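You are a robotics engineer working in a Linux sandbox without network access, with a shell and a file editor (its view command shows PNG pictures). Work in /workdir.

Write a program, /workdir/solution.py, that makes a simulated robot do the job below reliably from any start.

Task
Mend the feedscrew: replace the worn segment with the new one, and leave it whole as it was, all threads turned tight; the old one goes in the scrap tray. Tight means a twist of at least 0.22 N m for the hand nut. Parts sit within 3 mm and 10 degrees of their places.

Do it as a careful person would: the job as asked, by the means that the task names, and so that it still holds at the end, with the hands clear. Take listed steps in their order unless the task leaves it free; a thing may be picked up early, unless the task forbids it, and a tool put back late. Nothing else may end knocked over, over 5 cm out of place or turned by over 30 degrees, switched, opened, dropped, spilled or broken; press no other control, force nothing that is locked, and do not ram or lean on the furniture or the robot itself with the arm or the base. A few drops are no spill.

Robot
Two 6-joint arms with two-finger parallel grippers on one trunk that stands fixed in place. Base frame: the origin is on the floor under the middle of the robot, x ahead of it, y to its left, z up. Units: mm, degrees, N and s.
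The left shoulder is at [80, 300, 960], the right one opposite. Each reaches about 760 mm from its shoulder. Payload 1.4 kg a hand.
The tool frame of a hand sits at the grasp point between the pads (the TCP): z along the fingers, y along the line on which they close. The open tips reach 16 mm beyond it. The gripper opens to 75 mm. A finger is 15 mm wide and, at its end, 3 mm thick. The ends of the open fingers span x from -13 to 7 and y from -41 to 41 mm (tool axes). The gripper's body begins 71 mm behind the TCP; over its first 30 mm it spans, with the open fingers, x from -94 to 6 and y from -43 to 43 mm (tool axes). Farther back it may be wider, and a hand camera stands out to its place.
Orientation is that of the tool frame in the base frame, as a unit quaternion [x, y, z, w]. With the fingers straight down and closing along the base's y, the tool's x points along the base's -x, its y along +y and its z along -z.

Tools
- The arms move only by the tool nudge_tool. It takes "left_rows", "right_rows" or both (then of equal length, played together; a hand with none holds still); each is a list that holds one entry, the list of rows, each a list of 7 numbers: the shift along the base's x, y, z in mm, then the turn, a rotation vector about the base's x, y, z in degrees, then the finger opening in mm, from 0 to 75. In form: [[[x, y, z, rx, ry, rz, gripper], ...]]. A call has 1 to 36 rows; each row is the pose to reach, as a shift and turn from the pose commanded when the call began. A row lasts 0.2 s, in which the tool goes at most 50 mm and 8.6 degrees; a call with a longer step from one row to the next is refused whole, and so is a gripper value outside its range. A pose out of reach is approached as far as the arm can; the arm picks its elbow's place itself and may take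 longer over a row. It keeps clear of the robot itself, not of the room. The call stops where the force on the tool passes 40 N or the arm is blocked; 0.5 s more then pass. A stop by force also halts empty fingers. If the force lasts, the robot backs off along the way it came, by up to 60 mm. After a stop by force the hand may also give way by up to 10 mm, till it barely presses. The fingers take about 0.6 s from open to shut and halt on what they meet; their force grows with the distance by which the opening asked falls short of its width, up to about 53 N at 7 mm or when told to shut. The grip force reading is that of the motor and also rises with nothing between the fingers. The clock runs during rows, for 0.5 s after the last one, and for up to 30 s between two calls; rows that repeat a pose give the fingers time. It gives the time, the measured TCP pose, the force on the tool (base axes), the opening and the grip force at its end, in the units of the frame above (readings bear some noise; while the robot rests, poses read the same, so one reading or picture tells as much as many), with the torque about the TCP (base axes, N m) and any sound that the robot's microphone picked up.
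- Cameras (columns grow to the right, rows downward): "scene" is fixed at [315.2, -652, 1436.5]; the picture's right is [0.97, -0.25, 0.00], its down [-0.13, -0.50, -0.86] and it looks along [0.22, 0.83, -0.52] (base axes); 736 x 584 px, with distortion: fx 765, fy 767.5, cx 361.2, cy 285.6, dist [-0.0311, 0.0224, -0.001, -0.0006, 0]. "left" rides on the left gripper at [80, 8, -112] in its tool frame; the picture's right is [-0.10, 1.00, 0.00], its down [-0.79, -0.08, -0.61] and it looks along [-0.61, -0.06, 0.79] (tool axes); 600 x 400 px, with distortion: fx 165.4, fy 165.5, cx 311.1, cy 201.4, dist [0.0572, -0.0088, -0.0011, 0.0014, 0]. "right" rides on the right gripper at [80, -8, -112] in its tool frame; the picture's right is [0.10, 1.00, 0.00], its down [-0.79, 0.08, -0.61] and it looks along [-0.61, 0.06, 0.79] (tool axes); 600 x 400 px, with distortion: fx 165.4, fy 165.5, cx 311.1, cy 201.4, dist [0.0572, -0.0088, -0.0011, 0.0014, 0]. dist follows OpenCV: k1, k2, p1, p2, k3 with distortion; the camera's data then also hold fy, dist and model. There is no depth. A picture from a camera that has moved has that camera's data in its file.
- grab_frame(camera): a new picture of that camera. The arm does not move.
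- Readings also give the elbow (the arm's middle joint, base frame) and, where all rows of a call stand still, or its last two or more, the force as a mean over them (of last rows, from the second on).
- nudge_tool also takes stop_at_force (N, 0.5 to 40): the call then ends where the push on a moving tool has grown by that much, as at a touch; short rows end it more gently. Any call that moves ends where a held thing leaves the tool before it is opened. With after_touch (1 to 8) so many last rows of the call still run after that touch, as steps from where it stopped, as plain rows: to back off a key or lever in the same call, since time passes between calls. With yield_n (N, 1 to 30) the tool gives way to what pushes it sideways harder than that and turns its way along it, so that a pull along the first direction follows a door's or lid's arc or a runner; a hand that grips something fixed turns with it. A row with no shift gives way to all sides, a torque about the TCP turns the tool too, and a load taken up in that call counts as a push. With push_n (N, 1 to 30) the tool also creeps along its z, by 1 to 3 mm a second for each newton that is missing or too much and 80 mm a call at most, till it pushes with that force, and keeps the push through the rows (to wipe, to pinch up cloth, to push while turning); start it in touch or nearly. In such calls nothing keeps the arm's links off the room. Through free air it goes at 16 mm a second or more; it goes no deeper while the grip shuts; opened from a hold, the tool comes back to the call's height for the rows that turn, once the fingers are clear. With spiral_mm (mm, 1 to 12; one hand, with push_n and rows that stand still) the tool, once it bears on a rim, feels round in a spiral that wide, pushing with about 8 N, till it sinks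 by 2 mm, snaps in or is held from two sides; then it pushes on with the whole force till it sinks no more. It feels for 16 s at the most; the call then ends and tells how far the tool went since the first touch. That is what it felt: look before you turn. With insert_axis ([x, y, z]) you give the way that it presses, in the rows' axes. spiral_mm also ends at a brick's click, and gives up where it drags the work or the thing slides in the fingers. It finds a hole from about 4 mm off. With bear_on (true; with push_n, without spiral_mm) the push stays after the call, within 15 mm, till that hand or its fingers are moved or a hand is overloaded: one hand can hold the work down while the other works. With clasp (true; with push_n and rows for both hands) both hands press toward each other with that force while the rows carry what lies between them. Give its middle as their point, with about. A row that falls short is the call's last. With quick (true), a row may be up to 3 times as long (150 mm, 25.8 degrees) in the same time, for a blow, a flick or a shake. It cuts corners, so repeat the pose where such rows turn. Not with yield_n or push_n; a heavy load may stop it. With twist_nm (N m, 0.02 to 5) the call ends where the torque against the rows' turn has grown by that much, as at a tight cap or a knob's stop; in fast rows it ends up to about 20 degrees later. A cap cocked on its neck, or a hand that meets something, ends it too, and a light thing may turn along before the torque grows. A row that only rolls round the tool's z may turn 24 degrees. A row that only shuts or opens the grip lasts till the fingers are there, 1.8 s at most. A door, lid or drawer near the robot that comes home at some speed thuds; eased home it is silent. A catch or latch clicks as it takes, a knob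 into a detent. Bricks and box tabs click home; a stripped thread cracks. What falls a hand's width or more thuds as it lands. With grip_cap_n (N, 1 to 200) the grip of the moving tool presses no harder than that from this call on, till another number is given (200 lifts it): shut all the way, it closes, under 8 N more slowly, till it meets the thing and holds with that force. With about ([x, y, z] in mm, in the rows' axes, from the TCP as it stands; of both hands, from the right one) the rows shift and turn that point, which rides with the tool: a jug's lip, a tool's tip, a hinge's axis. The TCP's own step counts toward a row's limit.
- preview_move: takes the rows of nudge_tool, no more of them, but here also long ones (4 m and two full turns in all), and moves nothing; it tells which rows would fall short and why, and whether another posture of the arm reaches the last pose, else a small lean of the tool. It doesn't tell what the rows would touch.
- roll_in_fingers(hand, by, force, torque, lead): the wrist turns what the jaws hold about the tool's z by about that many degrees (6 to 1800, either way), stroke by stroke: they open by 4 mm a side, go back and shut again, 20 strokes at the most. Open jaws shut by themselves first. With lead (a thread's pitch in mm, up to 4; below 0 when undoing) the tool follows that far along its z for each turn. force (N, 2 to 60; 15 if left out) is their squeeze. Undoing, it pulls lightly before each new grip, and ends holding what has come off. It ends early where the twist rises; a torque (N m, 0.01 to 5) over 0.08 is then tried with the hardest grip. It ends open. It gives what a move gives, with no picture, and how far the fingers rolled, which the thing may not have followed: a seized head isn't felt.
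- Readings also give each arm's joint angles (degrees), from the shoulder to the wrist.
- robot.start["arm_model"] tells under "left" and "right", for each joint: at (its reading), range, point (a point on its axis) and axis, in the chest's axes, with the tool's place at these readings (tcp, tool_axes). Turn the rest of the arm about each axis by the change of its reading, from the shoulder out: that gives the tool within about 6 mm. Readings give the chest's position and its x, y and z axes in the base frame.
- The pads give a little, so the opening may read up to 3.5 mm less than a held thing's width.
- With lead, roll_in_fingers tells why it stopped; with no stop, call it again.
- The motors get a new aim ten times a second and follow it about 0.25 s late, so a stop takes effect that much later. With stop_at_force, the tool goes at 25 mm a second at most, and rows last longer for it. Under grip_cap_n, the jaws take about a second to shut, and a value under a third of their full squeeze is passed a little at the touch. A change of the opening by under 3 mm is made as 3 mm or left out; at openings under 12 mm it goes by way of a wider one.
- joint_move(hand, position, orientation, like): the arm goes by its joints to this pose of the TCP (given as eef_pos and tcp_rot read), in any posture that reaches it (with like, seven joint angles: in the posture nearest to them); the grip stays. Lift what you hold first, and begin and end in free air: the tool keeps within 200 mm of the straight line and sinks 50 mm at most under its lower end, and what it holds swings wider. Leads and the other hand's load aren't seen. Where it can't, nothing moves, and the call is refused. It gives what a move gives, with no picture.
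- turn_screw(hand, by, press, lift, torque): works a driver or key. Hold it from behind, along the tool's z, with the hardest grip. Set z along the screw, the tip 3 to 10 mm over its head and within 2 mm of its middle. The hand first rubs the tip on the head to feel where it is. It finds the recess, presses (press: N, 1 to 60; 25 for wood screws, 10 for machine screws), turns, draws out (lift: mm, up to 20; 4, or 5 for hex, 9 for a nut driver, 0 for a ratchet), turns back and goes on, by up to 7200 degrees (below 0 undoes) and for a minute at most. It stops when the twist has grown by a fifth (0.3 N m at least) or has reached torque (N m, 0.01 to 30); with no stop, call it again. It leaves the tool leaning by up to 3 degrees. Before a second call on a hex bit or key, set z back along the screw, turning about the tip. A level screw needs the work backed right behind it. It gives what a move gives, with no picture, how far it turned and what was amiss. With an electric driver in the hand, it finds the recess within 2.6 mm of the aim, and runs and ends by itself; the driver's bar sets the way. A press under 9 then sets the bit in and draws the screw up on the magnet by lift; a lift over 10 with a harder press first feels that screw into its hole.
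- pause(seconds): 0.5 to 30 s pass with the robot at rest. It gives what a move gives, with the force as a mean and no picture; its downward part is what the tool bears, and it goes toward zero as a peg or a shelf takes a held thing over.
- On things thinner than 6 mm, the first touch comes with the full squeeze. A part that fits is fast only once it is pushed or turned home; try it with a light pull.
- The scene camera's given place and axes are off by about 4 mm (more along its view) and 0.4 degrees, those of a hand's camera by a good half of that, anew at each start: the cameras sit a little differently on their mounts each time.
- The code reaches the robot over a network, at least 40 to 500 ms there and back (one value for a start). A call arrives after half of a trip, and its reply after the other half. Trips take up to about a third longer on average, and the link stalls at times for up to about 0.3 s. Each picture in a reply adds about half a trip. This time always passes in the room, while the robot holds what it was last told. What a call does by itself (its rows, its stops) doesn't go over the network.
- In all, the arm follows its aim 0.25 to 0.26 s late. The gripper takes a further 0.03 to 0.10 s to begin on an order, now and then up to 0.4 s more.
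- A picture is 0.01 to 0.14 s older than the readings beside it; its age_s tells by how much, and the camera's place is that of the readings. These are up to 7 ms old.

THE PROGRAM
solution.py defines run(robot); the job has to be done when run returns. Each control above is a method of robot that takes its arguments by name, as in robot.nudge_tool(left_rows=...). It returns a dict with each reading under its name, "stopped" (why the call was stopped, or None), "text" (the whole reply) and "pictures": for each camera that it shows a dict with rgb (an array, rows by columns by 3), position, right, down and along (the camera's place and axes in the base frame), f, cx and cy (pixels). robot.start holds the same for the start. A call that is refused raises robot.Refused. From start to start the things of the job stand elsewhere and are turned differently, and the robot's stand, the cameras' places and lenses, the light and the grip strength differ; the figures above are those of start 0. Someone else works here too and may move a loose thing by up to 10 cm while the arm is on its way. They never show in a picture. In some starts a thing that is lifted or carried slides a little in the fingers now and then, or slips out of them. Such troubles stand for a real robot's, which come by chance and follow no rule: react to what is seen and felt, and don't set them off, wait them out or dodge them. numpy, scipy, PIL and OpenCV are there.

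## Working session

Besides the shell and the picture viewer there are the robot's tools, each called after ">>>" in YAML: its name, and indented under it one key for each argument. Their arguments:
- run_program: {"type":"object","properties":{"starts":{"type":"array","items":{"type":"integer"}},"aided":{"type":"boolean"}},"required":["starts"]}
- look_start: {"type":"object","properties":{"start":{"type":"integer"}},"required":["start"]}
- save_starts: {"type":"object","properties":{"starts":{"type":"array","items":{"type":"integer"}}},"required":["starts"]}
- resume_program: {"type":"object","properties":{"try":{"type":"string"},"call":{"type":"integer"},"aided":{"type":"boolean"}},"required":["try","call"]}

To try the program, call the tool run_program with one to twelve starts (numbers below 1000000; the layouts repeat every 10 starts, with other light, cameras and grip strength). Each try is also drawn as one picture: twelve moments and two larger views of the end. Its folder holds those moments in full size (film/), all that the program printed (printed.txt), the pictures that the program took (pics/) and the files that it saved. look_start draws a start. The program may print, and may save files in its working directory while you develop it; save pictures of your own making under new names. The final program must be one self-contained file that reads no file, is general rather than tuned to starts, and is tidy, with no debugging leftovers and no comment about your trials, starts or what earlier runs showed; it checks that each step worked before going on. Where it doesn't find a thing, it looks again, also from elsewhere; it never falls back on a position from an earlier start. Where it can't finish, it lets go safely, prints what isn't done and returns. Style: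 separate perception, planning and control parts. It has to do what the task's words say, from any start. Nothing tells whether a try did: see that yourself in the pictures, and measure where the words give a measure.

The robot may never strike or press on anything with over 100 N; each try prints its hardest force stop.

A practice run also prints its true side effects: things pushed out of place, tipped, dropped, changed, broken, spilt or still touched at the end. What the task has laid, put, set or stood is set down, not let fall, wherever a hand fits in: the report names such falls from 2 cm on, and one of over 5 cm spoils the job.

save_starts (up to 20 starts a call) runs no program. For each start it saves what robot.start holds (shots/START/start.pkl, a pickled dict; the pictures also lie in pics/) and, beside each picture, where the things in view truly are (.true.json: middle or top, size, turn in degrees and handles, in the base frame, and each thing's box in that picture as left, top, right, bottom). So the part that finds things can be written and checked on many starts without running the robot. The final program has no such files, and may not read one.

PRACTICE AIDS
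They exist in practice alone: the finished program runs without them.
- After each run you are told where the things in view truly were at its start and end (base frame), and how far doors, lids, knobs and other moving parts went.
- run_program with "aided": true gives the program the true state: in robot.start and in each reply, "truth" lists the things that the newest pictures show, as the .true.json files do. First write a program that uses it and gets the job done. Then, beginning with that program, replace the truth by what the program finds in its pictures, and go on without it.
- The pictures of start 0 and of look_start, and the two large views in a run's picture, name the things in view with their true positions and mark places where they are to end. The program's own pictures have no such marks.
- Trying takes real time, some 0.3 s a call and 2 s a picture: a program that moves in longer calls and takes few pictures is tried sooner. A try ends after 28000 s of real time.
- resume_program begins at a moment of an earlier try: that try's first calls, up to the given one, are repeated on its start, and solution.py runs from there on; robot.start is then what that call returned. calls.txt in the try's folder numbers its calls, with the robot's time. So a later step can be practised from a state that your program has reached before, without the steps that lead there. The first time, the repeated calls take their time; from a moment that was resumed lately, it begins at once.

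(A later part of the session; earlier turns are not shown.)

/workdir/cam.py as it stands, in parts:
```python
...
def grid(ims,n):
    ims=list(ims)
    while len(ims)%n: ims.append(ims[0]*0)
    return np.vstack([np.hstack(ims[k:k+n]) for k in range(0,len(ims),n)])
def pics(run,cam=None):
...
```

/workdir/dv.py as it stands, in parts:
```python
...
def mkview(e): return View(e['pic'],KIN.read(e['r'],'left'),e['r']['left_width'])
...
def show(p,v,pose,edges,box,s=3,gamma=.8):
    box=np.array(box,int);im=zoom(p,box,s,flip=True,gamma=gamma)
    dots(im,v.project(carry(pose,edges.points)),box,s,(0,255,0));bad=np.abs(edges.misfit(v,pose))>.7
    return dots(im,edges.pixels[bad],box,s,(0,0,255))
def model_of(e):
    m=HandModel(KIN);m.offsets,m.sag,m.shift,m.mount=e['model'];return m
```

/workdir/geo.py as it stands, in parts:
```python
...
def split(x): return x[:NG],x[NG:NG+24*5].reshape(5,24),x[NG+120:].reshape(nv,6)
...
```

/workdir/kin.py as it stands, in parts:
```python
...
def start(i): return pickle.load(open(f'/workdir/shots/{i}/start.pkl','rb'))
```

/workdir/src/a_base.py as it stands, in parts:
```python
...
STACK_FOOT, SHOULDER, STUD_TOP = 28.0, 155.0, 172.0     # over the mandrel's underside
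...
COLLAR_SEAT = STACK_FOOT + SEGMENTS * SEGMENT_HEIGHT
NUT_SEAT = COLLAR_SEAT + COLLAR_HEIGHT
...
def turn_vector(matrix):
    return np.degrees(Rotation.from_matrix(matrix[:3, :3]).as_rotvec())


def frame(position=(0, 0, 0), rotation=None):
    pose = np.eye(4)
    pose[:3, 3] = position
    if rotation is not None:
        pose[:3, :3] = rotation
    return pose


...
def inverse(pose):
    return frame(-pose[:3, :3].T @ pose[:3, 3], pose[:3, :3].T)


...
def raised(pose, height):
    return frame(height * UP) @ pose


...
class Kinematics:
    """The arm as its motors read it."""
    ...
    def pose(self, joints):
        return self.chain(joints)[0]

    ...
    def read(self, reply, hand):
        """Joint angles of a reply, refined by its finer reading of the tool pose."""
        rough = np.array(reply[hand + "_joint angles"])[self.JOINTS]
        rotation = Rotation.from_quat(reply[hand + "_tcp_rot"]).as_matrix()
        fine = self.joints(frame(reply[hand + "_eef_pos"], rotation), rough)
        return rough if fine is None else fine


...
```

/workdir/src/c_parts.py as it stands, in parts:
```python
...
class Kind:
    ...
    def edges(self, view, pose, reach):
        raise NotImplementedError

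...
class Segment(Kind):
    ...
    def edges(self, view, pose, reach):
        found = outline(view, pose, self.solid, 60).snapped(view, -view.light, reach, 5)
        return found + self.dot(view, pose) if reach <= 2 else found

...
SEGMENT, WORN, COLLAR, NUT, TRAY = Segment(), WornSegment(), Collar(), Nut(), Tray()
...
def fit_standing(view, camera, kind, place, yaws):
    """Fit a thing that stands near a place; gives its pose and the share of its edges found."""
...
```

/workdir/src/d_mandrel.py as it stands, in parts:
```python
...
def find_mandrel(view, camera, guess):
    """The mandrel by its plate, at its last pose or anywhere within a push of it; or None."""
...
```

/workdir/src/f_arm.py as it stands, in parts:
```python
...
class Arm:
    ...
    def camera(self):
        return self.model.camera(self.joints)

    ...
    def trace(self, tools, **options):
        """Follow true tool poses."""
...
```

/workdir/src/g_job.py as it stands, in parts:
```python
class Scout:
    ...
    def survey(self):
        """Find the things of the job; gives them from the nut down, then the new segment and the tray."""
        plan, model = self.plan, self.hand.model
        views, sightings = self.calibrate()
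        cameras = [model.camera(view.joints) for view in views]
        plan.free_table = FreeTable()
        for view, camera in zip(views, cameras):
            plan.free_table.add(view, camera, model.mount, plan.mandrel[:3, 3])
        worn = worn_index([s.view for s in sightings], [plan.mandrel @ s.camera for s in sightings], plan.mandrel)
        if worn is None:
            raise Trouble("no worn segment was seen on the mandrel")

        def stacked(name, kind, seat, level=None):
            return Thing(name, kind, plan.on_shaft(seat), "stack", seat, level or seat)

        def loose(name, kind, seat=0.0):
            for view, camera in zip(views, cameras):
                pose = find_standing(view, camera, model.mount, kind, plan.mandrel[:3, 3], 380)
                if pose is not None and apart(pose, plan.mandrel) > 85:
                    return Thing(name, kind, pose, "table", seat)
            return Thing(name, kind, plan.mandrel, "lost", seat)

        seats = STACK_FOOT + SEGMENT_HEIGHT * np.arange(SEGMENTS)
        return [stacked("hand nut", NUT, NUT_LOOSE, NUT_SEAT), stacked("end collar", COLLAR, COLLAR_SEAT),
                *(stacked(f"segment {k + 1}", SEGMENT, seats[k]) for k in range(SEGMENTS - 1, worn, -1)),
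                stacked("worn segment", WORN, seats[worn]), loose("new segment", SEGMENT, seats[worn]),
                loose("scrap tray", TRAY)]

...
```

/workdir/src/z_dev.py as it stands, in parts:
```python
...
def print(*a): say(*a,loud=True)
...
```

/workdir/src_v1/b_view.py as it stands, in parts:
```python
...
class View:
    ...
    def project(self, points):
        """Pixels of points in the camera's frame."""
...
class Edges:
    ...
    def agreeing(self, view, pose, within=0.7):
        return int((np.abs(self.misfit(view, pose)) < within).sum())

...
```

```bash
cd /workdir && cat src/z_dev.py build.py dv.py cam.py sub.py tl.py t6.py
```

```text
# ---------------- DEV HARNESS ----------------
import pickle, base64, traceback, time as _time, builtins
np.set_printoptions(linewidth=200,suppress=True,precision=1)
LOG=[];STATES={};TRUTH={};JOB=[None];PX=[None];LINES=[];WATCH={}
def say(*a,loud=False):
    s=' '.join(map(str,(f'{PX[0].n}@{PX[0].t:.0f}',*a)));LINES.append(s)
    if loud or LOUD: builtins.print(s[:170])
def print(*a): say(*a,loud=True)
class Proxy:
    def __init__(s,robot): s.r=robot;s.start=robot.start;s.Refused=robot.Refused;s.n=0;s.t=0;s.note(robot.start)
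    def note(s,r):
        s.t=r.get('time_s',s.t)
        if r.get('truth'): TRUTH['now']=[t for t in r['truth'] if 'centre' in t]
    def __getattr__(s,name):
        def call(**kw):
            r=getattr(s.r,name)(**kw);s.n+=1;s.note(r)
            e=dict(kind='move',n=s.n,name=name,kw=kw,r={k:v for k,v in r.items() if k!='pictures'},truth=r.get('truth'),tag=TRUTH.get('step'))
            j=JOB[0]
            if name=='grab_frame':
                p=dict(r['pictures'][kw['camera']]);p['rgb']=cv2.imencode('.png',p['rgb'])[1];e.update(kind='pic',cam=kw['camera'],pic=p)
            if j is not None:
                h=j.hand;m=h.model;e.update(model=(m.offsets,m.sag,m.shift,m.mount),held=h.held and h.held.name,grip=h.grip,mandrel=j.plan.mandrel,things=[(t.name,t.pose,t.where) for t in j.plan.things])
            LOG.append(e)
            extra=[l[:130] for l in r['text'].split('\n') if l and (not l.startswith(('left_','right_','time','chest','stopped: None','truth','left joints allow','right joints allow')))]
            if name!='grab_frame' and (r['stopped'] or extra): say('  !',r['stopped'] and r['stopped'][:80],[x for x in extra if not x.startswith('stopped')],loud='twist_nm' not in kw)
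            return r
        return call
def true_of(name,near):
    name='segment' if 'segment' in name and 'worn' not in name else name
    c=[t for t in TRUTH.get('now',[]) if t['name']==name]
    return min(c,key=lambda t:np.linalg.norm(np.array(t['centre'])-near)) if c else None
def versus(name,pose,height):
    c=carry(pose,[0,0,height/2]);t=true_of(name,c)
    return '' if t is None else f"err {c-t['centre']} yaw {wrap(yaw_of(pose)+90-t['yaw']):.0f} tilt {t['tilt']}"
def hook(cls,name,after):
    f=getattr(cls,name)
    def g(self,*a,**k):
        r=f(self,*a,**k);after(self,r,*a);return r
    setattr(cls,name,g)
def chg(h):
    c,share=h.last_change;return f'{carry(c,h.grip[:3,3])-h.grip[:3,3]} {turn_vector(c)} sh {share:.2f}'
hook(Job,'survey',lambda j,r:say('survey',j.scout.misfits,versus('mandrel',j.plan.mandrel,172),j.hand.model.offsets,'new',versus('segment',j.new.pose,28),'tray',versus('scrap tray',j.tray.pose,28)))
hook(Scout,'look_at_mandrel',lambda j,r,*a:say(' mandrel',versus('mandrel',j.plan.mandrel,172)))
hook(Scout,'look_on_shaft',lambda j,r,t:say(' on shaft',t.name,r and round(r-t.seat,1)))
hook(Scout,'look_for',lambda j,r,t,*a:say(' look',t.name,r,t.pose[:2,3],versus(t.name,t.pose,t.kind.height),loud=not r))
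hook(Scout,'notice_newcomer',lambda j,r,p:r and say(' newcomer',loud=True))
hook(Hand,'has_slid',lambda h,r,v:say(' grip change',chg(h),versus(h.held.name,h.tool@h.grip,h.held.kind.height)))
hook(Hand,'shut_on',lambda h,r,t:say(' shut',t.name,r,'w',h.width,f'az {azimuth_of(h.tool)-h.plan.outward(h.tool):.0f} u {SEGMENT.low_crest(azimuth_of(h.tool)-yaw_of(t.pose)):.1f}',r and f'seen {h.seen_grip[:3,3]-h.grip[:3,3]} {turn_vector(h.seen_grip@inverse(h.grip))}',loud=not r))
hook(Hand,'let_go',lambda h,r,w:say(' let go',w,h.tool[:3,3]))
hook(Job,'put_on',lambda j,r,*a:say(' put on lag',round(j.lag,1),[(t['name'][:3],int(t['centre'][2]),int(t['yaw'])) for t in TRUTH.get('now',[]) if np.linalg.norm(t['centre'][:2]-j.plan.mandrel[:2,3])<20]))
hook(NutTurner,'pull_up',lambda j,r:say(' pull up',r,round(j.lag,1),j.twist,round(j.nut.level,1),loud=True))
def snapshot(job,k):
    h=job.hand
    d=dict(hand={k:v for k,v in vars(h).items() if k not in('kinematics','model','robot','reply','plan','held')},
           model={k:v for k,v in vars(h.model).items() if k!='kinematics'},kin=vars(h.kinematics),table=np.packbits(job.plan.free_table.bare),mandrel=job.plan.mandrel,
           things=[(t.name,type(t.kind).__name__,t.pose,t.where,t.seat,t.level) for t in job.plan.things],k=k)
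    STATES[PX[0].n]=pickle.dumps(d)
def restore(job,b):
    d=pickle.loads(b);h=job.hand;vars(h).update(d['hand'])
    vars(h.model).update(d['model']);vars(h.kinematics).update(d['kin']);h.take(job.robot.start);job.plan.mandrel=d['mandrel']
    ft=job.plan.free_table;ft.bare=np.unpackbits(d['table'])[:ft.bare.size].reshape(ft.SHAPE)>0;ft.room=ft.CELL*cv2.distanceTransform(ft.bare.astype(np.uint8),cv2.DIST_L2,5)
    K={type(k).__name__:k for k in(SEGMENT,WORN,COLLAR,NUT,TRAY)};T=job.plan.things=[Thing(n,K[k],*rest) for n,k,*rest in d['things']]
    job.nut,*job.above,job.worn,job.new,job.tray=T;h.held=next((t for t in T if t.where=='hand'),None);return d['k']
def experiment(job): return False
#EXPERIMENT
def run(robot):
    PX[0]=robot=Proxy(robot);job=JOB[0]=Job(robot);t0=_time.process_time()
    try:
        first=0
        if RESUME: robot.n=RESUME[0];first=restore(job,base64.b64decode(RESUME[1]))
        else: job.persist(job.survey)
        if experiment(job): return
        for k,(name,*step) in enumerate(job.steps()):
            if k<first: continue
            if k>=STOP: return
            snapshot(job,k);TRUTH['step']=name;say(f'== {k}',name);job.persist(*step)
        job.withdraw();print('DONE')
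    except Trouble: print('GAVE UP at',TRUTH.get('step'))
    except Exception: builtins.print(traceback.format_exc(limit=-2)[-500:])
    finally:
        pickle.dump(LOG,open('log.pkl','wb'));pickle.dump(STATES,open('states.pkl','wb'));say('end cpu',round(_time.process_time()-t0));open('trace.txt','w').write('\n'.join(LINES)+'\n')
"""build.py [final] [resume=RUN:STEP] [stop=K] [exp=file]"""
import sys,glob,pickle,base64
a=dict(x.split('=') if '=' in x else (x,1) for x in sys.argv[1:])
s=''.join(open(f).read() for f in sorted(glob.glob('/workdir/src/[a-y]_*.py')))
if 'final' not in a:
    d=open('/workdir/src/z_dev.py').read();R=None
    if 'exp' in a: d=d.replace('#EXPERIMENT',open(a['exp']).read())
    if 'resume' in a:
        run,k=a['resume'].split(':');S=pickle.load(open(f'/workdir/runs/{run}/states.pkl','rb'))
        n=[n for n,b in S.items() if pickle.loads(b)['k']==int(k)][0];R=(n,base64.b64encode(S[n]).decode());print('resume at call',n)
    s+=d+f"\nRESUME={R!r}\nSTOP={a.get('stop',99)}\nLOUD={'loud' in a}\n"
compile(s,'solution.py','exec');open('/workdir/solution.py','w').write(s)
import pickle,glob,sys,time
exec(''.join(open(f).read() for f in sorted(glob.glob('/workdir/src/[a-y]_*.py'))))
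from cam import pics,zoom,grid
np.set_printoptions(linewidth=220,suppress=True,precision=1)
START=pickle.load(open('/workdir/shots/4/start.pkl','rb'));KIN=Kinematics(START,'left')
def mkview(e): return View(e['pic'],KIN.read(e['r'],'left'),e['r']['left_width'])
def truth(e,name): return [t for t in e['truth'] if t['name']==name and 'centre' in t]
def dots(im,uv,box,s,col,flip=True):
    for u in uv:
        x=((u-box[:2])*s+(s-1)/2)
        if flip: x=np.array(im.shape[1::-1])-1-x
        cv2.circle(im,tuple(np.int32(x*16)),20,col,-1,cv2.LINE_AA,4)
    return im
def show(p,v,pose,edges,box,s=3,gamma=.8):
    box=np.array(box,int);im=zoom(p,box,s,flip=True,gamma=gamma)
    dots(im,v.project(carry(pose,edges.points)),box,s,(0,255,0));bad=np.abs(edges.misfit(v,pose))>.7
    return dots(im,edges.pixels[bad],box,s,(0,0,255))
def model_of(e):
    m=HandModel(KIN);m.offsets,m.sag,m.shift,m.mount=e['model'];return m
import numpy as np, cv2, pickle
from scipy.spatial.transform import Rotation as Rot
from scipy.optimize import least_squares
def rot(v): return Rot.from_rotvec(v).as_matrix()
def camRT(p):
    R=np.array([p['right'],p['down'],p['along']],float).T
    return Rot.from_matrix(R).as_matrix(),np.array(p['position'],float)
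def proj(p,X,R=None,t=None):
    if R is None: R,t=camRT(p)
    c=(np.atleast_2d(X)-t)@R
    x=c[:,0]/c[:,2];y=c[:,1]/c[:,2];k1,k2,p1,p2,k3=p['dist'];r2=x*x+y*y
    g=1+r2*(k1+r2*(k2+r2*k3))
    return np.c_[p['f']*(x*g+2*p1*x*y+p2*(r2+2*x*x))+p['cx'],p['fy']*(y*g+p1*(r2+2*y*y)+2*p2*x*y)+p['cy']]
def ray(p,uv,R=None):
    if R is None: R,t=camRT(p)
    K=np.array([[p['f'],0,p['cx']],[0,p['fy'],p['cy']],[0,0,1]])
    n=cv2.undistortPointsIter(np.array(uv,float).reshape(-1,1,2),K,np.array(p['dist'],float),None,None,(3,50,1e-9)).reshape(-1,2)
    return np.c_[n,np.ones(len(n))]@R.T
def onz(p,uv,z,R=None,t=None):
    if R is None: R,t=camRT(p)
    d=ray(p,uv,R); return t+d*((z-t[2])/d[:,2])[:,None]
def circ(c,r,z,n=60):
    a=np.linspace(0,2*np.pi,n); return np.c_[c[0]+r*np.cos(a),c[1]+r*np.sin(a),np.full(n,z)]
def sq(c,yaw,h,z,n=12):
    P=np.array([[h,h],[-h,h],[-h,-h],[h,-h],[h,h]],float)
    P=np.vstack([np.linspace(P[i],P[i+1],n) for i in range(4)])
    return np.c_[P,np.full(len(P),z)]@rot([0,0,np.radians(yaw)]).T+[c[0],c[1],0]
def zoom(p,box,s,curves=(),R=None,t=None,gamma=1.,flip=False):
    l,tp,r,b=box
    M=np.array([[s,0,-l*s+(s-1)/2],[0,s,-tp*s+(s-1)/2]],float)
    im=cv2.warpAffine(p['rgb'][:,:,::-1],M,((r-l)*s,(b-tp)*s),flags=cv2.INTER_CUBIC)
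    im=(255*(im/255.)**gamma).astype(np.uint8)
    for C in curves:
        uv=proj(p,C,R,t) if C.shape[1]==3 else C
        uv=uv*s+M[:,2]
        cv2.polylines(im,[np.int32(uv*16)],False,(0,255,0),1,cv2.LINE_AA,4)
    return np.ascontiguousarray(im[::-1,::-1]) if flip else im
def grid(ims,n):
    ims=list(ims)
    while len(ims)%n: ims.append(ims[0]*0)
    return np.vstack([np.hstack(ims[k:k+n]) for k in range(0,len(ims),n)])
def pics(run,cam=None):
    L=pickle.load(open(f'/workdir/runs/{run}/log.pkl','rb'))
    last=None
    for l in L:
        if 'left_eef_pos' in l['r']: last=l['r']
        elif last is not None: l['r']={**last,**l['r']}
    L=[l for l in L if l['kind']=='pic' and cam in(None,l['cam'])]
    for l in L:
        if l['pic']['rgb'].ndim<3: l['pic']['rgb']=cv2.imdecode(l['pic']['rgb'],1)
    return L
def sub(f,a,b):
    f='/workdir/src/'+f;s=open(f).read();assert s.count(a)==1,(f,s.count(a),a);open(f,'w').write(s.replace(a,b))
def span(f,a,z,b):
    f='/workdir/src/'+f;s=open(f).read();i=s.index(a);j=s.index(z,i+1) if z else len(s);open(f,'w').write(s[:i]+b+s[j:])
"""tl.py RUN first last [q]: compact trace of calls"""
from dv import *
L=pickle.load(open(f'runs/{sys.argv[1]}/log.pkl','rb'));a,b=int(sys.argv[2]),int(sys.argv[3])
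f=lambda v:' '.join(f'{x:.0f}' for x in v)
for e in L:
    if a<=e['n']<=b and e['kind']!='pic':
        r=e['r'];q=KIN.read(r,'left');T=model_of(e).tool(q);rows=e['kw'].get('left_rows',[[[0]*7]])[0]
        rel=T[:3,3]-e['mandrel'][:3,3] if e['mandrel'] is not None else T[:3,3];s=''
        if e['truth'] and e['held']:
            c=carry(T@e['grip'],[0,0,10]);t=min([t for t in e['truth'] if 'centre' in t and t['name']!='mandrel'],key=lambda t:np.linalg.norm(t['centre']-c));m=truth(e,'mandrel')
            s=f"| {f(t['centre']-np.array([*m[0]['centre'][:2],740]) if m else t['centre'])} y{t['yaw']-(m[0]['yaw'] if m else 0):.0f} t{t['tilt']}"+(f" M{f(m[0]['centre'])} t{m[0]['tilt']}" if m and 'm' in sys.argv[4:] else '')
        print(e['n'],f"n{len(rows)}",f(rel),f"az{azimuth_of(T):.0f} tl{tilt_of(T):.0f} w{r['left_width']} F",f(r['left_contact_force']),s,*(['q',f(q)] if 'q' in sys.argv[4:] else []),(r['stopped'] or '')[:60])
from dv import *
def planner(e):
    pl=Planner(model_of(e));pl.mandrel=e['mandrel'];K=lambda n:TRAY if 'tray' in n else NUT if 'nut' in n else COLLAR if 'collar' in n else WORN if 'worn' in n else SEGMENT
    pl.things=[Thing(n,K(n),p,w) for n,p,w in e['things']];return pl
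if __name__=='__main__':
  for run,n in (('028_start35',232),('028_start38',232)):
    e=pickle.load(open(f'runs/{run}/log.pkl','rb'))[n-1];pl=planner(e);tray=pl.things[-1];worn=pl.things[-3]
    print(run,[(t.name,t.pose[:2,3]) for t in pl.things if t.where=='table'],e['model'][0])
    for tilt in (20,25,30,35,40,48):
      o=[]
      for az in (-20,0,20):
        a=pl.outward(tray.pose)+az;T=grasp_pose(COLLAR,upright(*tray.pose[:2,3],744),a,tilt);q=pl.model.joints(T,[40,50,70,20,90,0]);q2=pl.model.joints(raised(T,65),[40,50,70,20,90,0])
        o.append(None if q is None else f"{q[2]:.0f},{q[3]:.0f} up {None if q2 is None else q2[2:4].round()} gap {pl.gap(pl.balls(q,75),pl.posts(but=[tray])):.0f}")
      print(tilt,o)
```

View /workdir/v/a.png

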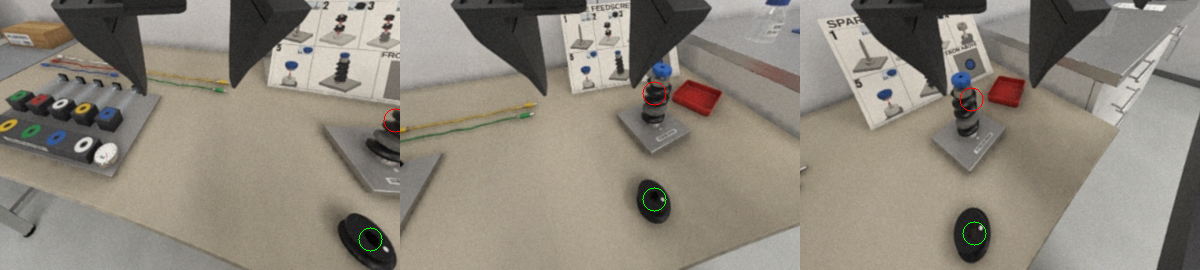

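```bash
cd /workdir && cat runs/028_start33/trace.txt | cut -c1-200 | head -40; ls runs/028_start33 runs/028_start33/film
```

```text
22@33 survey [3.5 1.7 1.7 1.8 2.1 1.5 0.7 0.9 1.  2.7] err [-2.1  1.9  0. ] yaw -0 tilt 0 [ 0.  -1.2  0.5  3.3  1.4  0.9] new err [100.1 -73.1 -27.9] yaw 122 tilt 0 tray err [-0.8 -3.9 -1.8] yaw -90 t
22@33 == 0 turn the new segment to face the hand
24@42  look new segment False [582.1 -17.1] err [100.1 -73.1 -27.8] yaw 122 tilt 0
26@47  look new segment False [582.1 -17.1] err [100.1 -73.1 -27.8] yaw 122 tilt 0
29@54   ! stopped in row 1 (left hand): the force on the tool passed its limit at 40 N (th ["left hand out of reach, approached as far as the arm can: row 1 (row 1: the arm can't take that pose from t
29@54 Trouble: the hand does not get to its place.
30@55   ! None ['stops so far: 1, the hardest at 40 N']
31@58   ! None ['stops so far: 1, the hardest at 40 N']
32@59   ! None ['stops so far: 1, the hardest at 40 N']
33@59  look new segment False [582.1 -17.1] err [100.1 -73.1 -27.8] yaw 122 tilt 0
34@64   ! None ['stops so far: 1, the hardest at 40 N']
35@64  look new segment False [582.1 -17.1] err [100.1 -73.1 -27.8] yaw 122 tilt 0
36@67   ! None ['stops so far: 1, the hardest at 40 N']
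37@68   ! stopped in row 4 (left hand): the force on the tool passed its limit at 40 N (th ['stops so far: 2, the hardest at 40 N']
37@68 Trouble: the hand does not get to its place.
38@70   ! None ['stops so far: 2, the hardest at 40 N']
39@72   ! None ['stops so far: 2, the hardest at 40 N']
40@73   ! None ['stops so far: 2, the hardest at 40 N']
41@73  look new segment False [582.1 -17.1] err [100.1 -73.1 -27.8] yaw 122 tilt 0
42@78   ! None ['stops so far: 2, the hardest at 40 N']
43@78  look new segment False [582.1 -17.1] err [100.1 -73.1 -27.8] yaw 122 tilt 0
44@82   ! None ['stops so far: 2, the hardest at 40 N']
45@83   ! None ['stops so far: 2, the hardest at 40 N']
46@84   ! None ["left hand out of reach, approached as far as the arm can: row 1 (row 1: the arm can't take that pose from this posture; short by 3", 'stops so far: 2, the hardest at 40 N']
46@84 Trouble: the hand does not get to its place.
47@85   ! None ['stops so far: 2, the hardest at 40 N']
48@87   ! None ['stops so far: 2, the hardest at 40 N']
49@89   ! None ['stops so far: 2, the hardest at 40 N']
50@90   ! stopped in row 4 (left hand): the force on the tool passed its limit at 40 N (th ['stops so far: 3, the hardest at 40 N']
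50@90 Trouble: the hand does not get to its place.
51@91   ! None ['stops so far: 3, the hardest at 40 N']
51@91 Trouble: a pose is out of reach.
52@92   ! None ['stops so far: 3, the hardest at 40 N']
52@92 Trouble: a pose is out of reach.
52@92 GAVE UP at turn the new segment to face the hand
52@92 end cpu 17
runs/028_start33:
calls.txt
film
film.png
log.pkl
pics
printed.txt
solution.py
states.pkl
trace.txt

runs/028_start33/film:
00_0s.png
01_6s.png
02_17s.png
03_23s.png
04_29s.png
05_47s.png
06_53s.png
07_67s.png
08_72s.png
09_78s.png
10_90s.png
11_92s.png
```

```bash
cd /workdir && cat > t7.py <<'E'
from dv import *
import json
np.set_printoptions(precision=2)
for s in (0,3,7,12,17):
    S=pickle.load(open(f'shots/{s}/start.pkl','rb'))
    for h in('left','right'):
        k=Kinematics(S,h);p=S['pictures'][h];C=frame(p['position'],Rotation.from_matrix(np.array([p['right'],p['down'],p['along']]).T).as_matrix())
        M=inverse(k.pose(k.read(S,h)))@C;print(s,h,M[:3,3],turn_vector(M),k.axes[0],k.points[0],k.limits.ravel() if s==0 else '')
for s in range(10):
    J=json.load(open(glob.glob(f'shots/{s}/pics/*scene.true.json')[0]))
    J=J if isinstance(J,list) else J.get('things',J)
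    print(s,[(t['name'][:14],[int(x) for x in t.get('centre',t.get('top',[]))]) for t in J if not any(w in t['name'] for w in('segment','nut','collar','mandrel'))])
for r in sorted(glob.glob('runs/028_start3*')):
    L=pickle.load(open(r+'/log.pkl','rb'));o={}
    for e in L:
        if e['kind']!='pic':
            q=e['r']['left_joint angles'][3];t=(e['tag'] or 'survey')[:18];o[t]=min(o.get(t,999),q)
    print(r[-2:],{k:int(v) for k,v in o.items() if v<50})
E
python t7.py
```

```text
0 left [  78.83    7.01 -111.19] [-28.45 -31.41  91.69] [ 0.  0. -1.] [ 59.8 299.9 919. ] [-148.  173.  -88.  118.   12.  175.  -88.   88.    2.  178. -118.  118.]
0 right [  80.02   -7.4  -111.7 ] [-30.58 -27.76  81.03] [0. 0. 1.] [  59.8 -300.1  919. ] [-148.  173.  -88.  118.   12.  175.  -88.   88.    2.  178. -118.  118.]
3 left [  78.95    7.38 -111.35] [-28.43 -31.37  91.76] [ 0.  0. -1.] [ 59.9 300.  919.2] 
3 right [  80.16   -7.47 -111.47] [-30.59 -27.81  81.17] [0. 0. 1.] [  59.9 -300.   919.2] 
7 left [  80.55    7.6  -111.59] [-28.43 -31.42  91.7 ] [ 0.  0. -1.] [ 59.8 299.9 919.1] 
7 right [  79.43   -7.27 -111.99] [-30.59 -27.87  81.01] [0. 0. 1.] [  59.8 -300.1  919.1] 
12 left [  79.      8.25 -111.56] [-28.46 -31.36  91.76] [ 0.  0. -1.] [ 59.9 299.9 919.1] 
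12 right [  79.43   -8.27 -112.04] [-30.51 -27.71  81.13] [0. 0. 1.] [  59.9 -300.1  919.1] 
17 left [  78.9     8.06 -111.27] [-28.55 -31.43  91.72] [ 0.  0. -1.] [ 60.  300.2 919. ] 
17 right [  80.04   -8.09 -111.74] [-30.73 -27.64  81.15] [0. 0. 1.] [  60.  -299.8  919. ] 
0 [('scrap tray', [606, -64, 744]), ('lab beaker', [550, -460, 917]), ('green plug', [707, 435, 747]), ('yellow plug', [749, 427, 747]), ('top left count', [622, -520, 744]), ('scrap tray', [606, -64, 754]), ('lab bottle', [720, -350, 938])]
1 [('scrap tray', [621, 6, 744]), ('lab beaker', [550, -460, 917]), ('green plug', [707, 435, 747]), ('scrap tray', [621, 6, 754]), ('top left count', [622, -520, 744]), ('yellow plug', [749, 427, 747]), ('lab bottle', [720, -350, 938]), ('cap', [720, -350, 999])]
2 [('scrap tray', [508, -3, 744]), ('lab beaker', [450, -460, 917]), ('cap', [620, -350, 999]), ('top left count', [522, -520, 744]), ('lab bottle', [620, -350, 938]), ('green plug', [607, 435, 747])]
3 [('scrap tray', [538, -131, 744]), ('scrap tray', [538, -131, 754]), ('green plug', [607, 385, 747]), ('yellow plug', [649, 377, 747]), ('lab beaker', [450, -510, 917]), ('lab bottle', [620, -400, 938]), ('cap', [620, -400, 999]), ('top left count', [522, -570, 744])]
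4 [('scrap tray', [567, -25, 744]), ('green plug', [607, 385, 747]), ('lab bottle', [620, -400, 938]), ('lab beaker', [450, -510, 917]), ('yellow plug', [649, 377, 747]), ('scrap tray', [567, -25, 754]), ('top left count', [522, -570, 744]), ('leaflet', [767, 98, 873])]
5 [('scrap tray', [556, -192, 744]), ('green plug', [657, 335, 747]), ('scrap tray', [556, -192, 754]), ('lab beaker', [500, -560, 917]), ('yellow plug', [699, 327, 747]), ('lab bottle', [670, -450, 938]), ('top left count', [572, -620, 744]), ('leak tester', [469, 708, 768])]
6 [('scrap tray', [508, 44, 744]), ('lab beaker', [450, -460, 917]), ('cap', [620, -350, 999]), ('lab bottle', [620, -350, 938]), ('top left count', [522, -520, 744]), ('scrap tray', [508, 44, 754]), ('green plug', [607, 435, 747])]
7 [('scrap tray', [527, -98, 744]), ('lab beaker', [450, -460, 917]), ('cap', [620, -350, 999]), ('top left count', [522, -520, 744]), ('lab bottle', [620, -350, 938]), ('green plug', [607, 435, 747])]
8 [('scrap tray', [590, -153, 744]), ('green plug', [657, 335, 747]), ('lab beaker', [500, -560, 917]), ('yellow plug', [699, 327, 747]), ('scrap tray', [590, -153, 754]), ('lab bottle', [670, -450, 938]), ('top left count', [572, -620, 744]), ('leak tester', [469, 708, 768])]
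9 [('scrap tray', [464, -129, 744]), ('scrap tray', [464, -129, 754]), ('green plug', [607, 335, 747]), ('yellow plug', [649, 327, 747]), ('lab bottle', [620, -450, 938]), ('lab beaker', [450, -560, 917]), ('cap', [620, -450, 999]), ('leak tester', [419, 708, 768])]
30 {}
31 {}
33 {'turn the new segme': 17}
34 {}
35 {'put the worn segme': 32}
36 {}
37 {'put the worn segme': 46}
38 {'put the worn segme': 18}
39 {}
```

```bash
cd /workdir && cat > t8.py <<'E'
from t6 import *
import re
seat={'hand nut':NUT_SEAT,'end collar':COLLAR_SEAT,'segment 4':28+3*28.3,'segment 3':28+2*28.3,'worn segment':56.3,'new segment':56.3}
for r in sorted(glob.glob('runs/028_start3*'))+['runs/027_start32']:
    P={e['n']:e for e in pics(r[5:])};T=open(r+'/trace.txt').read().split('\n');o=[]
    for l in T:
        m=re.match(r'(\d+)@\d+  on shaft (.*) (\S+)$',l)
        if not m: continue
        e=P[int(m[1])];v=mkview(e);cam=model_of(e).camera(v.joints);n=m[2];K=NUT if 'nut' in n else COLLAR if 'collar' in n else WORN if 'worn' in n else SEGMENT
        M=find_mandrel(v,cam,e['mandrel']);H=np.arange(seat[n]-4.5,STUD_TOP+4,1.5);poses=[inverse(cam)@raised(M,h) for h in H]
        s=np.convolve([K.edges(v,p,2).agreeing(v,p,1.0)/K.full_count for p in poses],[.25,.5,.25],'same')
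        b=s.argmax();far=np.abs(H-H[b])>8;b2=np.where(far,s,0).argmax()
        o.append(f"{n[:3]+n[-1]}{H[b]-seat[n]:+.0f}:{s[b]:.2f}/{H[b2]-seat[n]:+.0f}:{s[b2]:.2f}")
    print(r[-2:],*o)
E
python t8.py; grep -n "look scrap" runs/028_start30/trace.txt
```

```text
30 hant+8:0.57/+16:0.10 endr+0:0.65/+16:0.28 seg4+0:0.65/+27:0.20 seg3+0:0.89/+33:0.27 wort+0:0.70/+95:0.36 newt+0:0.62/+95:0.28 seg3+0:0.69/+33:0.25 seg4+0:0.63/+27:0.22 endr+0:0.60/+16:0.27 hant+8:0.58/-2:0.10 hant+0:0.59/+9:0.12
31 hant+8:0.67/-2:0.14 endr+0:0.55/+26:0.21 seg4+0:0.65/+24:0.20 seg3+0:0.87/+26:0.31 wort+0:0.68/+104:0.35 newt+0:0.62/+12:0.21 seg3+2:0.62/+26:0.31 seg4+0:0.66/+24:0.18 endr+0:0.53/+26:0.23 hant+8:0.66/-2:0.14 hant+0:0.59/+9:0.12
33
34 hant+8:0.57/+16:0.10 endr+0:0.64/+27:0.22 seg4+0:0.62/+27:0.19 seg3+0:0.88/+26:0.22 wort+0:0.63/+12:0.30 newt+111:0.28/+0:0.17 newt+0:0.61/+117:0.20 seg3+0:0.63/+26:0.21 seg3+0:0.63/+26:0.21 seg4+0:0.65/+28:0.17 endr+0:0.63/+27:0.23 hant+8:0.56/-2:0.08 hant+0:0.62/+9:0.12
35 hant+8:0.61/-2:0.11 endr+0:0.60/+9:0.15 seg4+0:0.65/+32:0.24 seg3+0:0.86/+69:0.24 seg3+0:0.84/+60:0.21 wort+0:0.69/+10:0.28
36 hant+8:0.61/+16:0.12 endr+0:0.52/+16:0.27 seg4+0:0.69/+46:0.15 seg3+0:0.88/+26:0.22 wort+0:0.66/+116:0.37 newt+0:0.65/+101:0.23 seg3-2:0.20/+34:0.20 seg3+0:0.69/+26:0.24 seg4+0:0.67/+34:0.17 endr+0:0.57/+16:0.22 hant+8:0.61/+16:0.12 hant+0:0.64/+9:0.12
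37 hant+8:0.65/-2:0.13 endr+0:0.42/+26:0.12 seg4+0:0.56/+26:0.27 seg3-2:0.83/+26:0.20 wort+0:0.66/+27:0.25 newt+0:0.57/+26:0.18 seg3+0:0.62/+27:0.22 seg4+0:0.52/+27:0.23 endr+0:0.45/+22:0.31 hant+8:0.62/-2:0.14 hant+0:0.65/+9:0.14
38 hant+8:0.65/+16:0.13 endr+0:0.55/+32:0.28 seg4+0:0.68/+12:0.20 seg3+0:0.91/+70:0.22 wort+0:0.67/+9:0.30 wort+0:0.66/+89:0.37
39 hant+8:0.54/-2:0.09 endr+0:0.63/+27:0.36 seg4-2:0.72/+34:0.21 seg3+0:0.95/+27:0.22 wort+0:0.72/+28:0.33 newt+0:0.17/+56:0.15 newt+0:0.67/+66:0.20 seg3+0:0.75/+27:0.19 seg4+0:0.72/+21:0.19 endr+0:0.67/+27:0.42 endr+0:0.74/+28:0.40 endr+0:0.62/+27:0.36 hant+8:0.55/+16:0.09 hant+0:0.67/+9:0.13
32 hant+8:0.60/+16:0.14 endr+0:0.54/+16:0.17 seg4+0:0.69/+38:0.18 seg3+0:0.88/+68:0.20 wort+0:0.66/+39:0.30 newt+0:0.58/+62:0.18 seg3+0:0.80/+68:0.23 seg4+0:0.67/+27:0.20 endr+0:0.53/+26:0.17 hant+8:0.60/+16:0.14 hant+0:0.65/+9:0.11
29:197@446  look scrap tray False [608.5 -64.1] err [ 2.5 -0.1 -2.9] yaw -91 tilt 0
30:199@452  look scrap tray True [608.5 -63.1] 
31:201@457  look scrap tray True [607.  -66.9] err [ 1.  -2.9  2.6] yaw -90 tilt 0
```

```bash
cd /workdir && cat > t9.py <<'E'
from t6 import *
import re
ims=[]
for r in sorted(glob.glob('runs/028_start3*'))+['runs/027_start32']:
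    P={e['n']:e for e in pics(r[5:])};T=open(r+'/trace.txt').read().split('\n');o=[]
    for l in T:
        m=re.match(r'(\d+)@\d+  look scrap',l)
        if not m: continue
        e=P[int(m[1])];v=mkview(e);md=model_of(e);cam=md.camera(v.joints);tp=e['things'][-1][1]
        pose,sh=fit_standing(v,cam,TRAY,tp[:3,3],TRAY.first_yaws);o.append(f'{m[1]}:{sh:.2f}')
        if len(ims)<6:
            p=inverse(cam)@pose;c=v.project(p[None,:3,3])[0].astype(int);ims.append(show(e['pic'],v,p,TRAY.edges(v,p,2),[c[0]-90,c[1]-70,c[0]+90,c[1]+60],2))
    print(r[-2:],*o)
cv2.imwrite('v/a.png',grid(ims,3))
E
python t9.py
```

```text
30 197:0.67 199:1.00 201:0.80
31 206:0.82
33
34 206:0.88
35 263:0.98
36 192:0.47
37 195:0.78
38 234:0.93
39 195:0.85
32 193:0.65
```

View /workdir/v/a.png

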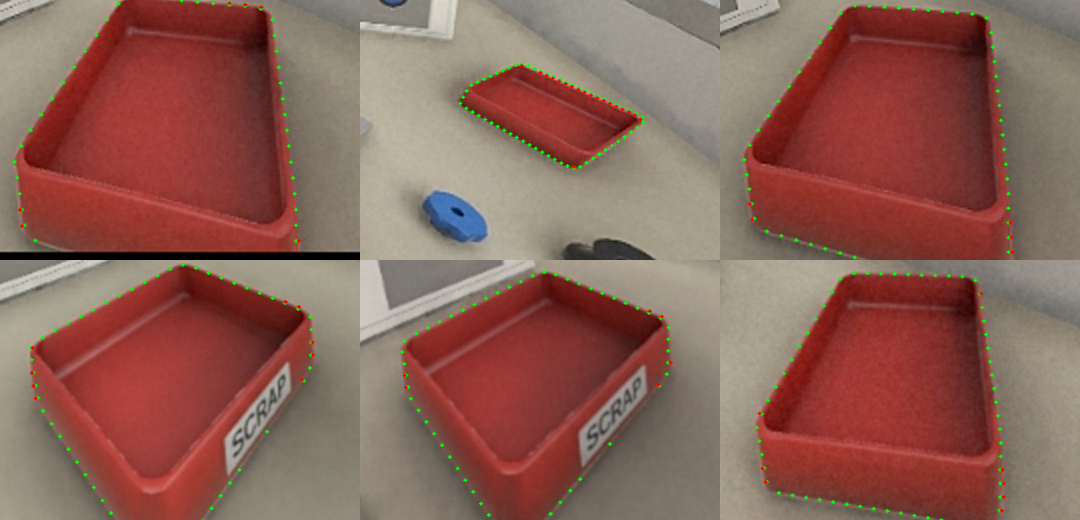

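```bash
cd /workdir && for r in runs/027_start32 runs/028_start3*; do echo -n "${r: -2} "; grep " shut " $r/trace.txt | sed -E 's/.*shut (...).* (True|False) w ([0-9.]+) az (\S+) u (\S+).*/\1:\3(u\5)/' | sed -E 's/(han|end)(:[0-9.]+)\(.*/\1\2/' | tr '\n' ' '; echo; done; cat t5.py | head -30; python t5.py 2>&1 | tail -25
```

```text
32 han:37.0 end:36.0 seg:52.5(u16.2) seg:52.8(u16.3) wor:52.8(u16.2) new:52.5(u5.0) seg:52.8(u15.6) seg:52.8(u16.1) end:35.6 han:37.0 
30 han:36.6 end:36.6 seg:52.4(u9.8) seg:52.6(u9.9) wor:52.8(u9.8) new:52.6(u8.8) seg:52.4(u9.8) seg:52.6(u9.7) end:36.8 han:36.4 
31 han:36.8 end:36.3 seg:52.3(u8.0) seg:52.3(u8.1) wor:52.5(u8.0) new:52.7(u7.4) seg:52.5(u7.9) seg:52.5(u8.0) end:36.5 han:36.8 
33 
34 han:36.3 end:36.6 seg:52.1(u8.3) seg:52.1(u8.4) wor:52.1(u8.3) new:52.5(u6.7) new:52.8(u14.9) new:52.5(u7.6) seg:52.8(u8.4) seg:52.1(u8.3) seg:52.5(u8.2) seg:52.5(u8.3) end:36.6 han:36.3 
35 han:36.5 end:36.7 seg:52.3(u8.5) seg:52.1(u8.1) seg:52.3(u8.4) wor:52.3(u8.3) wor:52.6(u8.9) wor:52.6(u8.3) wor:52.6(u8.6) wor:52.8(u9.5) wor:52.6(u9.9) 
36 han:36.7 end:36.8 seg:52.4(u8.4) seg:52.3(u8.4) wor:52.7(u8.5) new:52.6(u7.8) new:52.1(u8.1) seg:52.6(u8.4) seg:52.3(u7.9) seg:51.8(u8.4) end:36.8 han:36.8 
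37 han:36.9 end:35.7 seg:52.4(u15.0) seg:52.4(u15.0) wor:52.4(u15.0) new:52.4(u14.5) seg:52.4(u15.2) seg:52.4(u14.8) end:35.7 han:36.9 
38 han:36.7 end:36.7 seg:52.3(u8.4) seg:52.6(u8.4) wor:52.3(u8.4) wor:52.3(u8.1) 
39 han:36.3 end:36.4 seg:52.4(u15.3) seg:52.2(u15.3) wor:52.8(u15.2) new:52.8(u16.2) new:52.8(u16.5) seg:52.4(u14.7) seg:52.0(u15.1) end:36.6 end:36.6 end:36.4 han:36.1 
from dv import *
rows=[]
for f in sorted(glob.glob('runs/02[78]*/log.pkl')+glob.glob('runs/023*/log.pkl'))if len(sys.argv)<2 else sorted(glob.glob(f'runs/{sys.argv[1]}*/log.pkl')):
    L=pickle.load(open(f,'rb'));cur=None
    for e in L:
        if e['kind']=='pic' or 'held' not in e: continue
        r=e['r']
        if not e['held'] or 'segment' not in e['held']:
            if cur and cur['w']: rows.append(cur)
            cur=None;w0=r['left_width'];F=r['left_gripper_force'];continue
        T=model_of(e).tool(KIN.read(r,'left'));P=T@e['grip'];c=carry(P,[0,0,14])
        ts=[t for t in e['truth'] if 'segment' in t['name'] and 'centre' in t]
        t=min(ts,key=lambda t:np.linalg.norm(t['centre']-c)) if ts else None
        if cur is None: cur=dict(run=f[5:8]+'_'+f.split('start')[1][:2],n=e['n'],name=e['held'][:4],u=SEGMENT.low_crest(azimuth_of(T)-yaw_of(P)),T=tilt_of(T),w0=w0,F=F,w=[],src='S' if apart(T,e['mandrel'])<30 else 'T',c=carry(inverse(e['grip']),FINGER_CORNER)[2],calls=0)
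        cur['calls']+=apart(T,e['mandrel'])<30
        if t and r['left_width']>30 and apart(T,e['mandrel'])>40 and P[2,3]>765 and np.linalg.norm(t['centre']-c)<15: cur['w'].append((r['left_width'],min(t['tilt'],180-t['tilt'])))
for r in sorted(rows,key=lambda r:r['u']): print(f"u{r['u']:.0f} c{r['c']:.0f} T{r['T']:.0f}{r['src']} {r['run'][2:]} F{r['F']:.0f} {r['w0']}>{r['w'][-1][0]} t{r['w'][-1][1]} k{r['calls']}",end=' | ')
u5 c2 T49T 7_32 F52 52.5>52.5 t1 k28 | u7 c4 T35S 3_14 F56 52.4>52.4 t1 k4 | u7 c4 T35S 3_28 F51 52.7>52.7 t1 k4 | u7 c4 T35S 3_25 F58 52.8>52.8 t0 k4 | u7 c3 T34S 3_28 F52 52.7>52.7 t1 k4 | u7 c3 T35S 3_25 F58 52.6>52.6 t1 k4 | u7 c1 T48T 8_31 F54 52.7>52.7 t0 k19 | u8 c2 T47T 8_34 F56 52.5>52.5 t0 k24 | u8 c1 T47T 8_36 F50 52.6>49.9 t10 k25 | u8 c0 T34T 8_36 F50 52.3>52.3 t1 k16 | u8 c1 T35T 8_31 F54 52.5>52.5 t0 k17 | u8 c1 T35T 8_31 F54 52.5>52.5 t0 k11 | u8 c1 T48S 8_31 F54 52.5>52.5 t1 k7 | u8 c-1 T35S 8_31 F54 52.3>52.3 t1 k4 | u8 c2 T49T 8_36 F50 52.1>52.1 t2 k37 | u8 c1 T35S 8_31 F54 52.3>52.3 t0 k6 | u8 c1 T48S 8_38 F52 52.3>52.3 t2 k10 | u8 c-0 T34T 8_34 F56 52.5>52.5 t1 k17 | u8 c1 T30T 8_35 F57 52.6>52.6 t1 k0 | u8 c2 T48S 8_35 F58 52.3>52.3 t2 k7 | u8 c2 T35T 8_34 F55 52.5>52.1 t1 k15 | u8 c1 T35S 8_34 F56 52.1>51.8 t2 k4 | u8 c2 T48S 8_34 F56 52.1>51.2 t4 k7 | u8 c2 T35S 8_34 F56 52.1>52.1 t1 k6 | u8 c1 T35S 8_34 F56 52.1>51.8 t3 k12 | u8 c2 T34T 8_34 F56 52.8>51.5 t4 k27 | u8 c1 T35T 8_36 F50 51.8>51.8 t2 k14 | u8 c1 T35S 8_35 F58 52.3>52.3 t1 k6 | u8 c3 T46T 3_20 F53 52.5>52.5 t1 k25 | u8 c1 T35S 8_38 F51 52.3>52.3 t2 k4 | u8 c2 T35S 8_38 F52 52.6>52.3 t1 k6 | u8 c2 T35S 8_36 F50 52.4>52.3 t1 k4 | u8 c1 T35S 8_36 F50 52.3>52.2 t1 k6 | u8 c3 T47S 8_36 F50 52.7>52.7 t1 k7 | u8 c1 T35S 8_35 F58 52.3>52.3 t1 k4 | u9 c1 T30T 8_35 F58 52.6>52.6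 t1 k0 | u9 c1 T48T 8_30 F53 52.6>52.6 t0 k24 | u9 c1 T29T 8_35 F58 52.6>52.6 t1 k0 | u10 c2 T29T 8_35 F58 52.8>52.8 t0 k0 | u10 c3 T34T 3_20 F52 52.6>52.6 t0 k17 | u10 c3 T34T 3_20 F52 52.6>52.6 t0 k11 | u10 c3 T34T 8_30 F53 52.6>52.6 t1 k14 | u10 c3 T34T 8_30 F53 52.4>52.4 t1 k15 | u10 c2 T48S 8_30 F53 52.8>52.4 t1 k7 | u10 c4 T46S 3_20 F53 52.6>52.6 t1 k4 | u10 c2 T35S 8_30 F53 52.4>52.4 t1 k4 | u10 c4 T35S 3_20 F53 52.4>52.4 t1 k4 | u10 c3 T35S 8_30 F53 52.6>52.4 t0 k6 | u10 c3 T34S 3_20 F53 52.5>52.5 t1 k4 | u14 c7 T48T 8_37 F53 52.4>52.4 t0 k16 | u15 c5 T35T 8_39 F55 52.4>52.4 t0 k18 | u15 c5 T35T 8_37 F53 52.4>52.4 t0 k12 | u15 c4 T47T 8_34 F56 52.8>52.8 t1 k0 | u15 c7 T34S 8_37 F53 52.4>52.4 t0 k4 | u15 c7 T48S 8_37 F53 52.4>52.1 t3 k7 | u15 c5 T34S 8_37 F53 52.4>51.7 t4 k6 | u15 c6 T35T 8_39 F55 52.0>52.0 t2 k14 | u15 c6 T34T 8_37 F53 52.4>52.4 t0 k16 | u15 c6 T48S 8_39 F55 52.8>52.8 t1 k7 | u15 c6 T35S 8_39 F55 52.4>52.4 t1 k4 | u15 c7 T35S 8_39 F54 52.2>52.2 t1 k6 | u16 c5 T34T 7_32 F53 52.8>52.8 t1 k20 | u16 c5 T34S 3_29 F55 52.6>52.6 t0 k4 | u16 c4 T35S 3_29 F55 52.6>52.6 t1 k4 | u16 c6 T35T 7_32 F53 52.8>52.8 t1 k15 | u16 c6 T48S 7_32 F53 52.8>52.8 t0 k7 | u16 c6 T35S 7_32 F53 52.5>52.5 t0 k4 | u16 c6 T35S 7_32 F53 52.8>52.8 t0 k6 | u16 c4 T47T 8_39 F55 52.8>52.6 t1 k20 | 
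```

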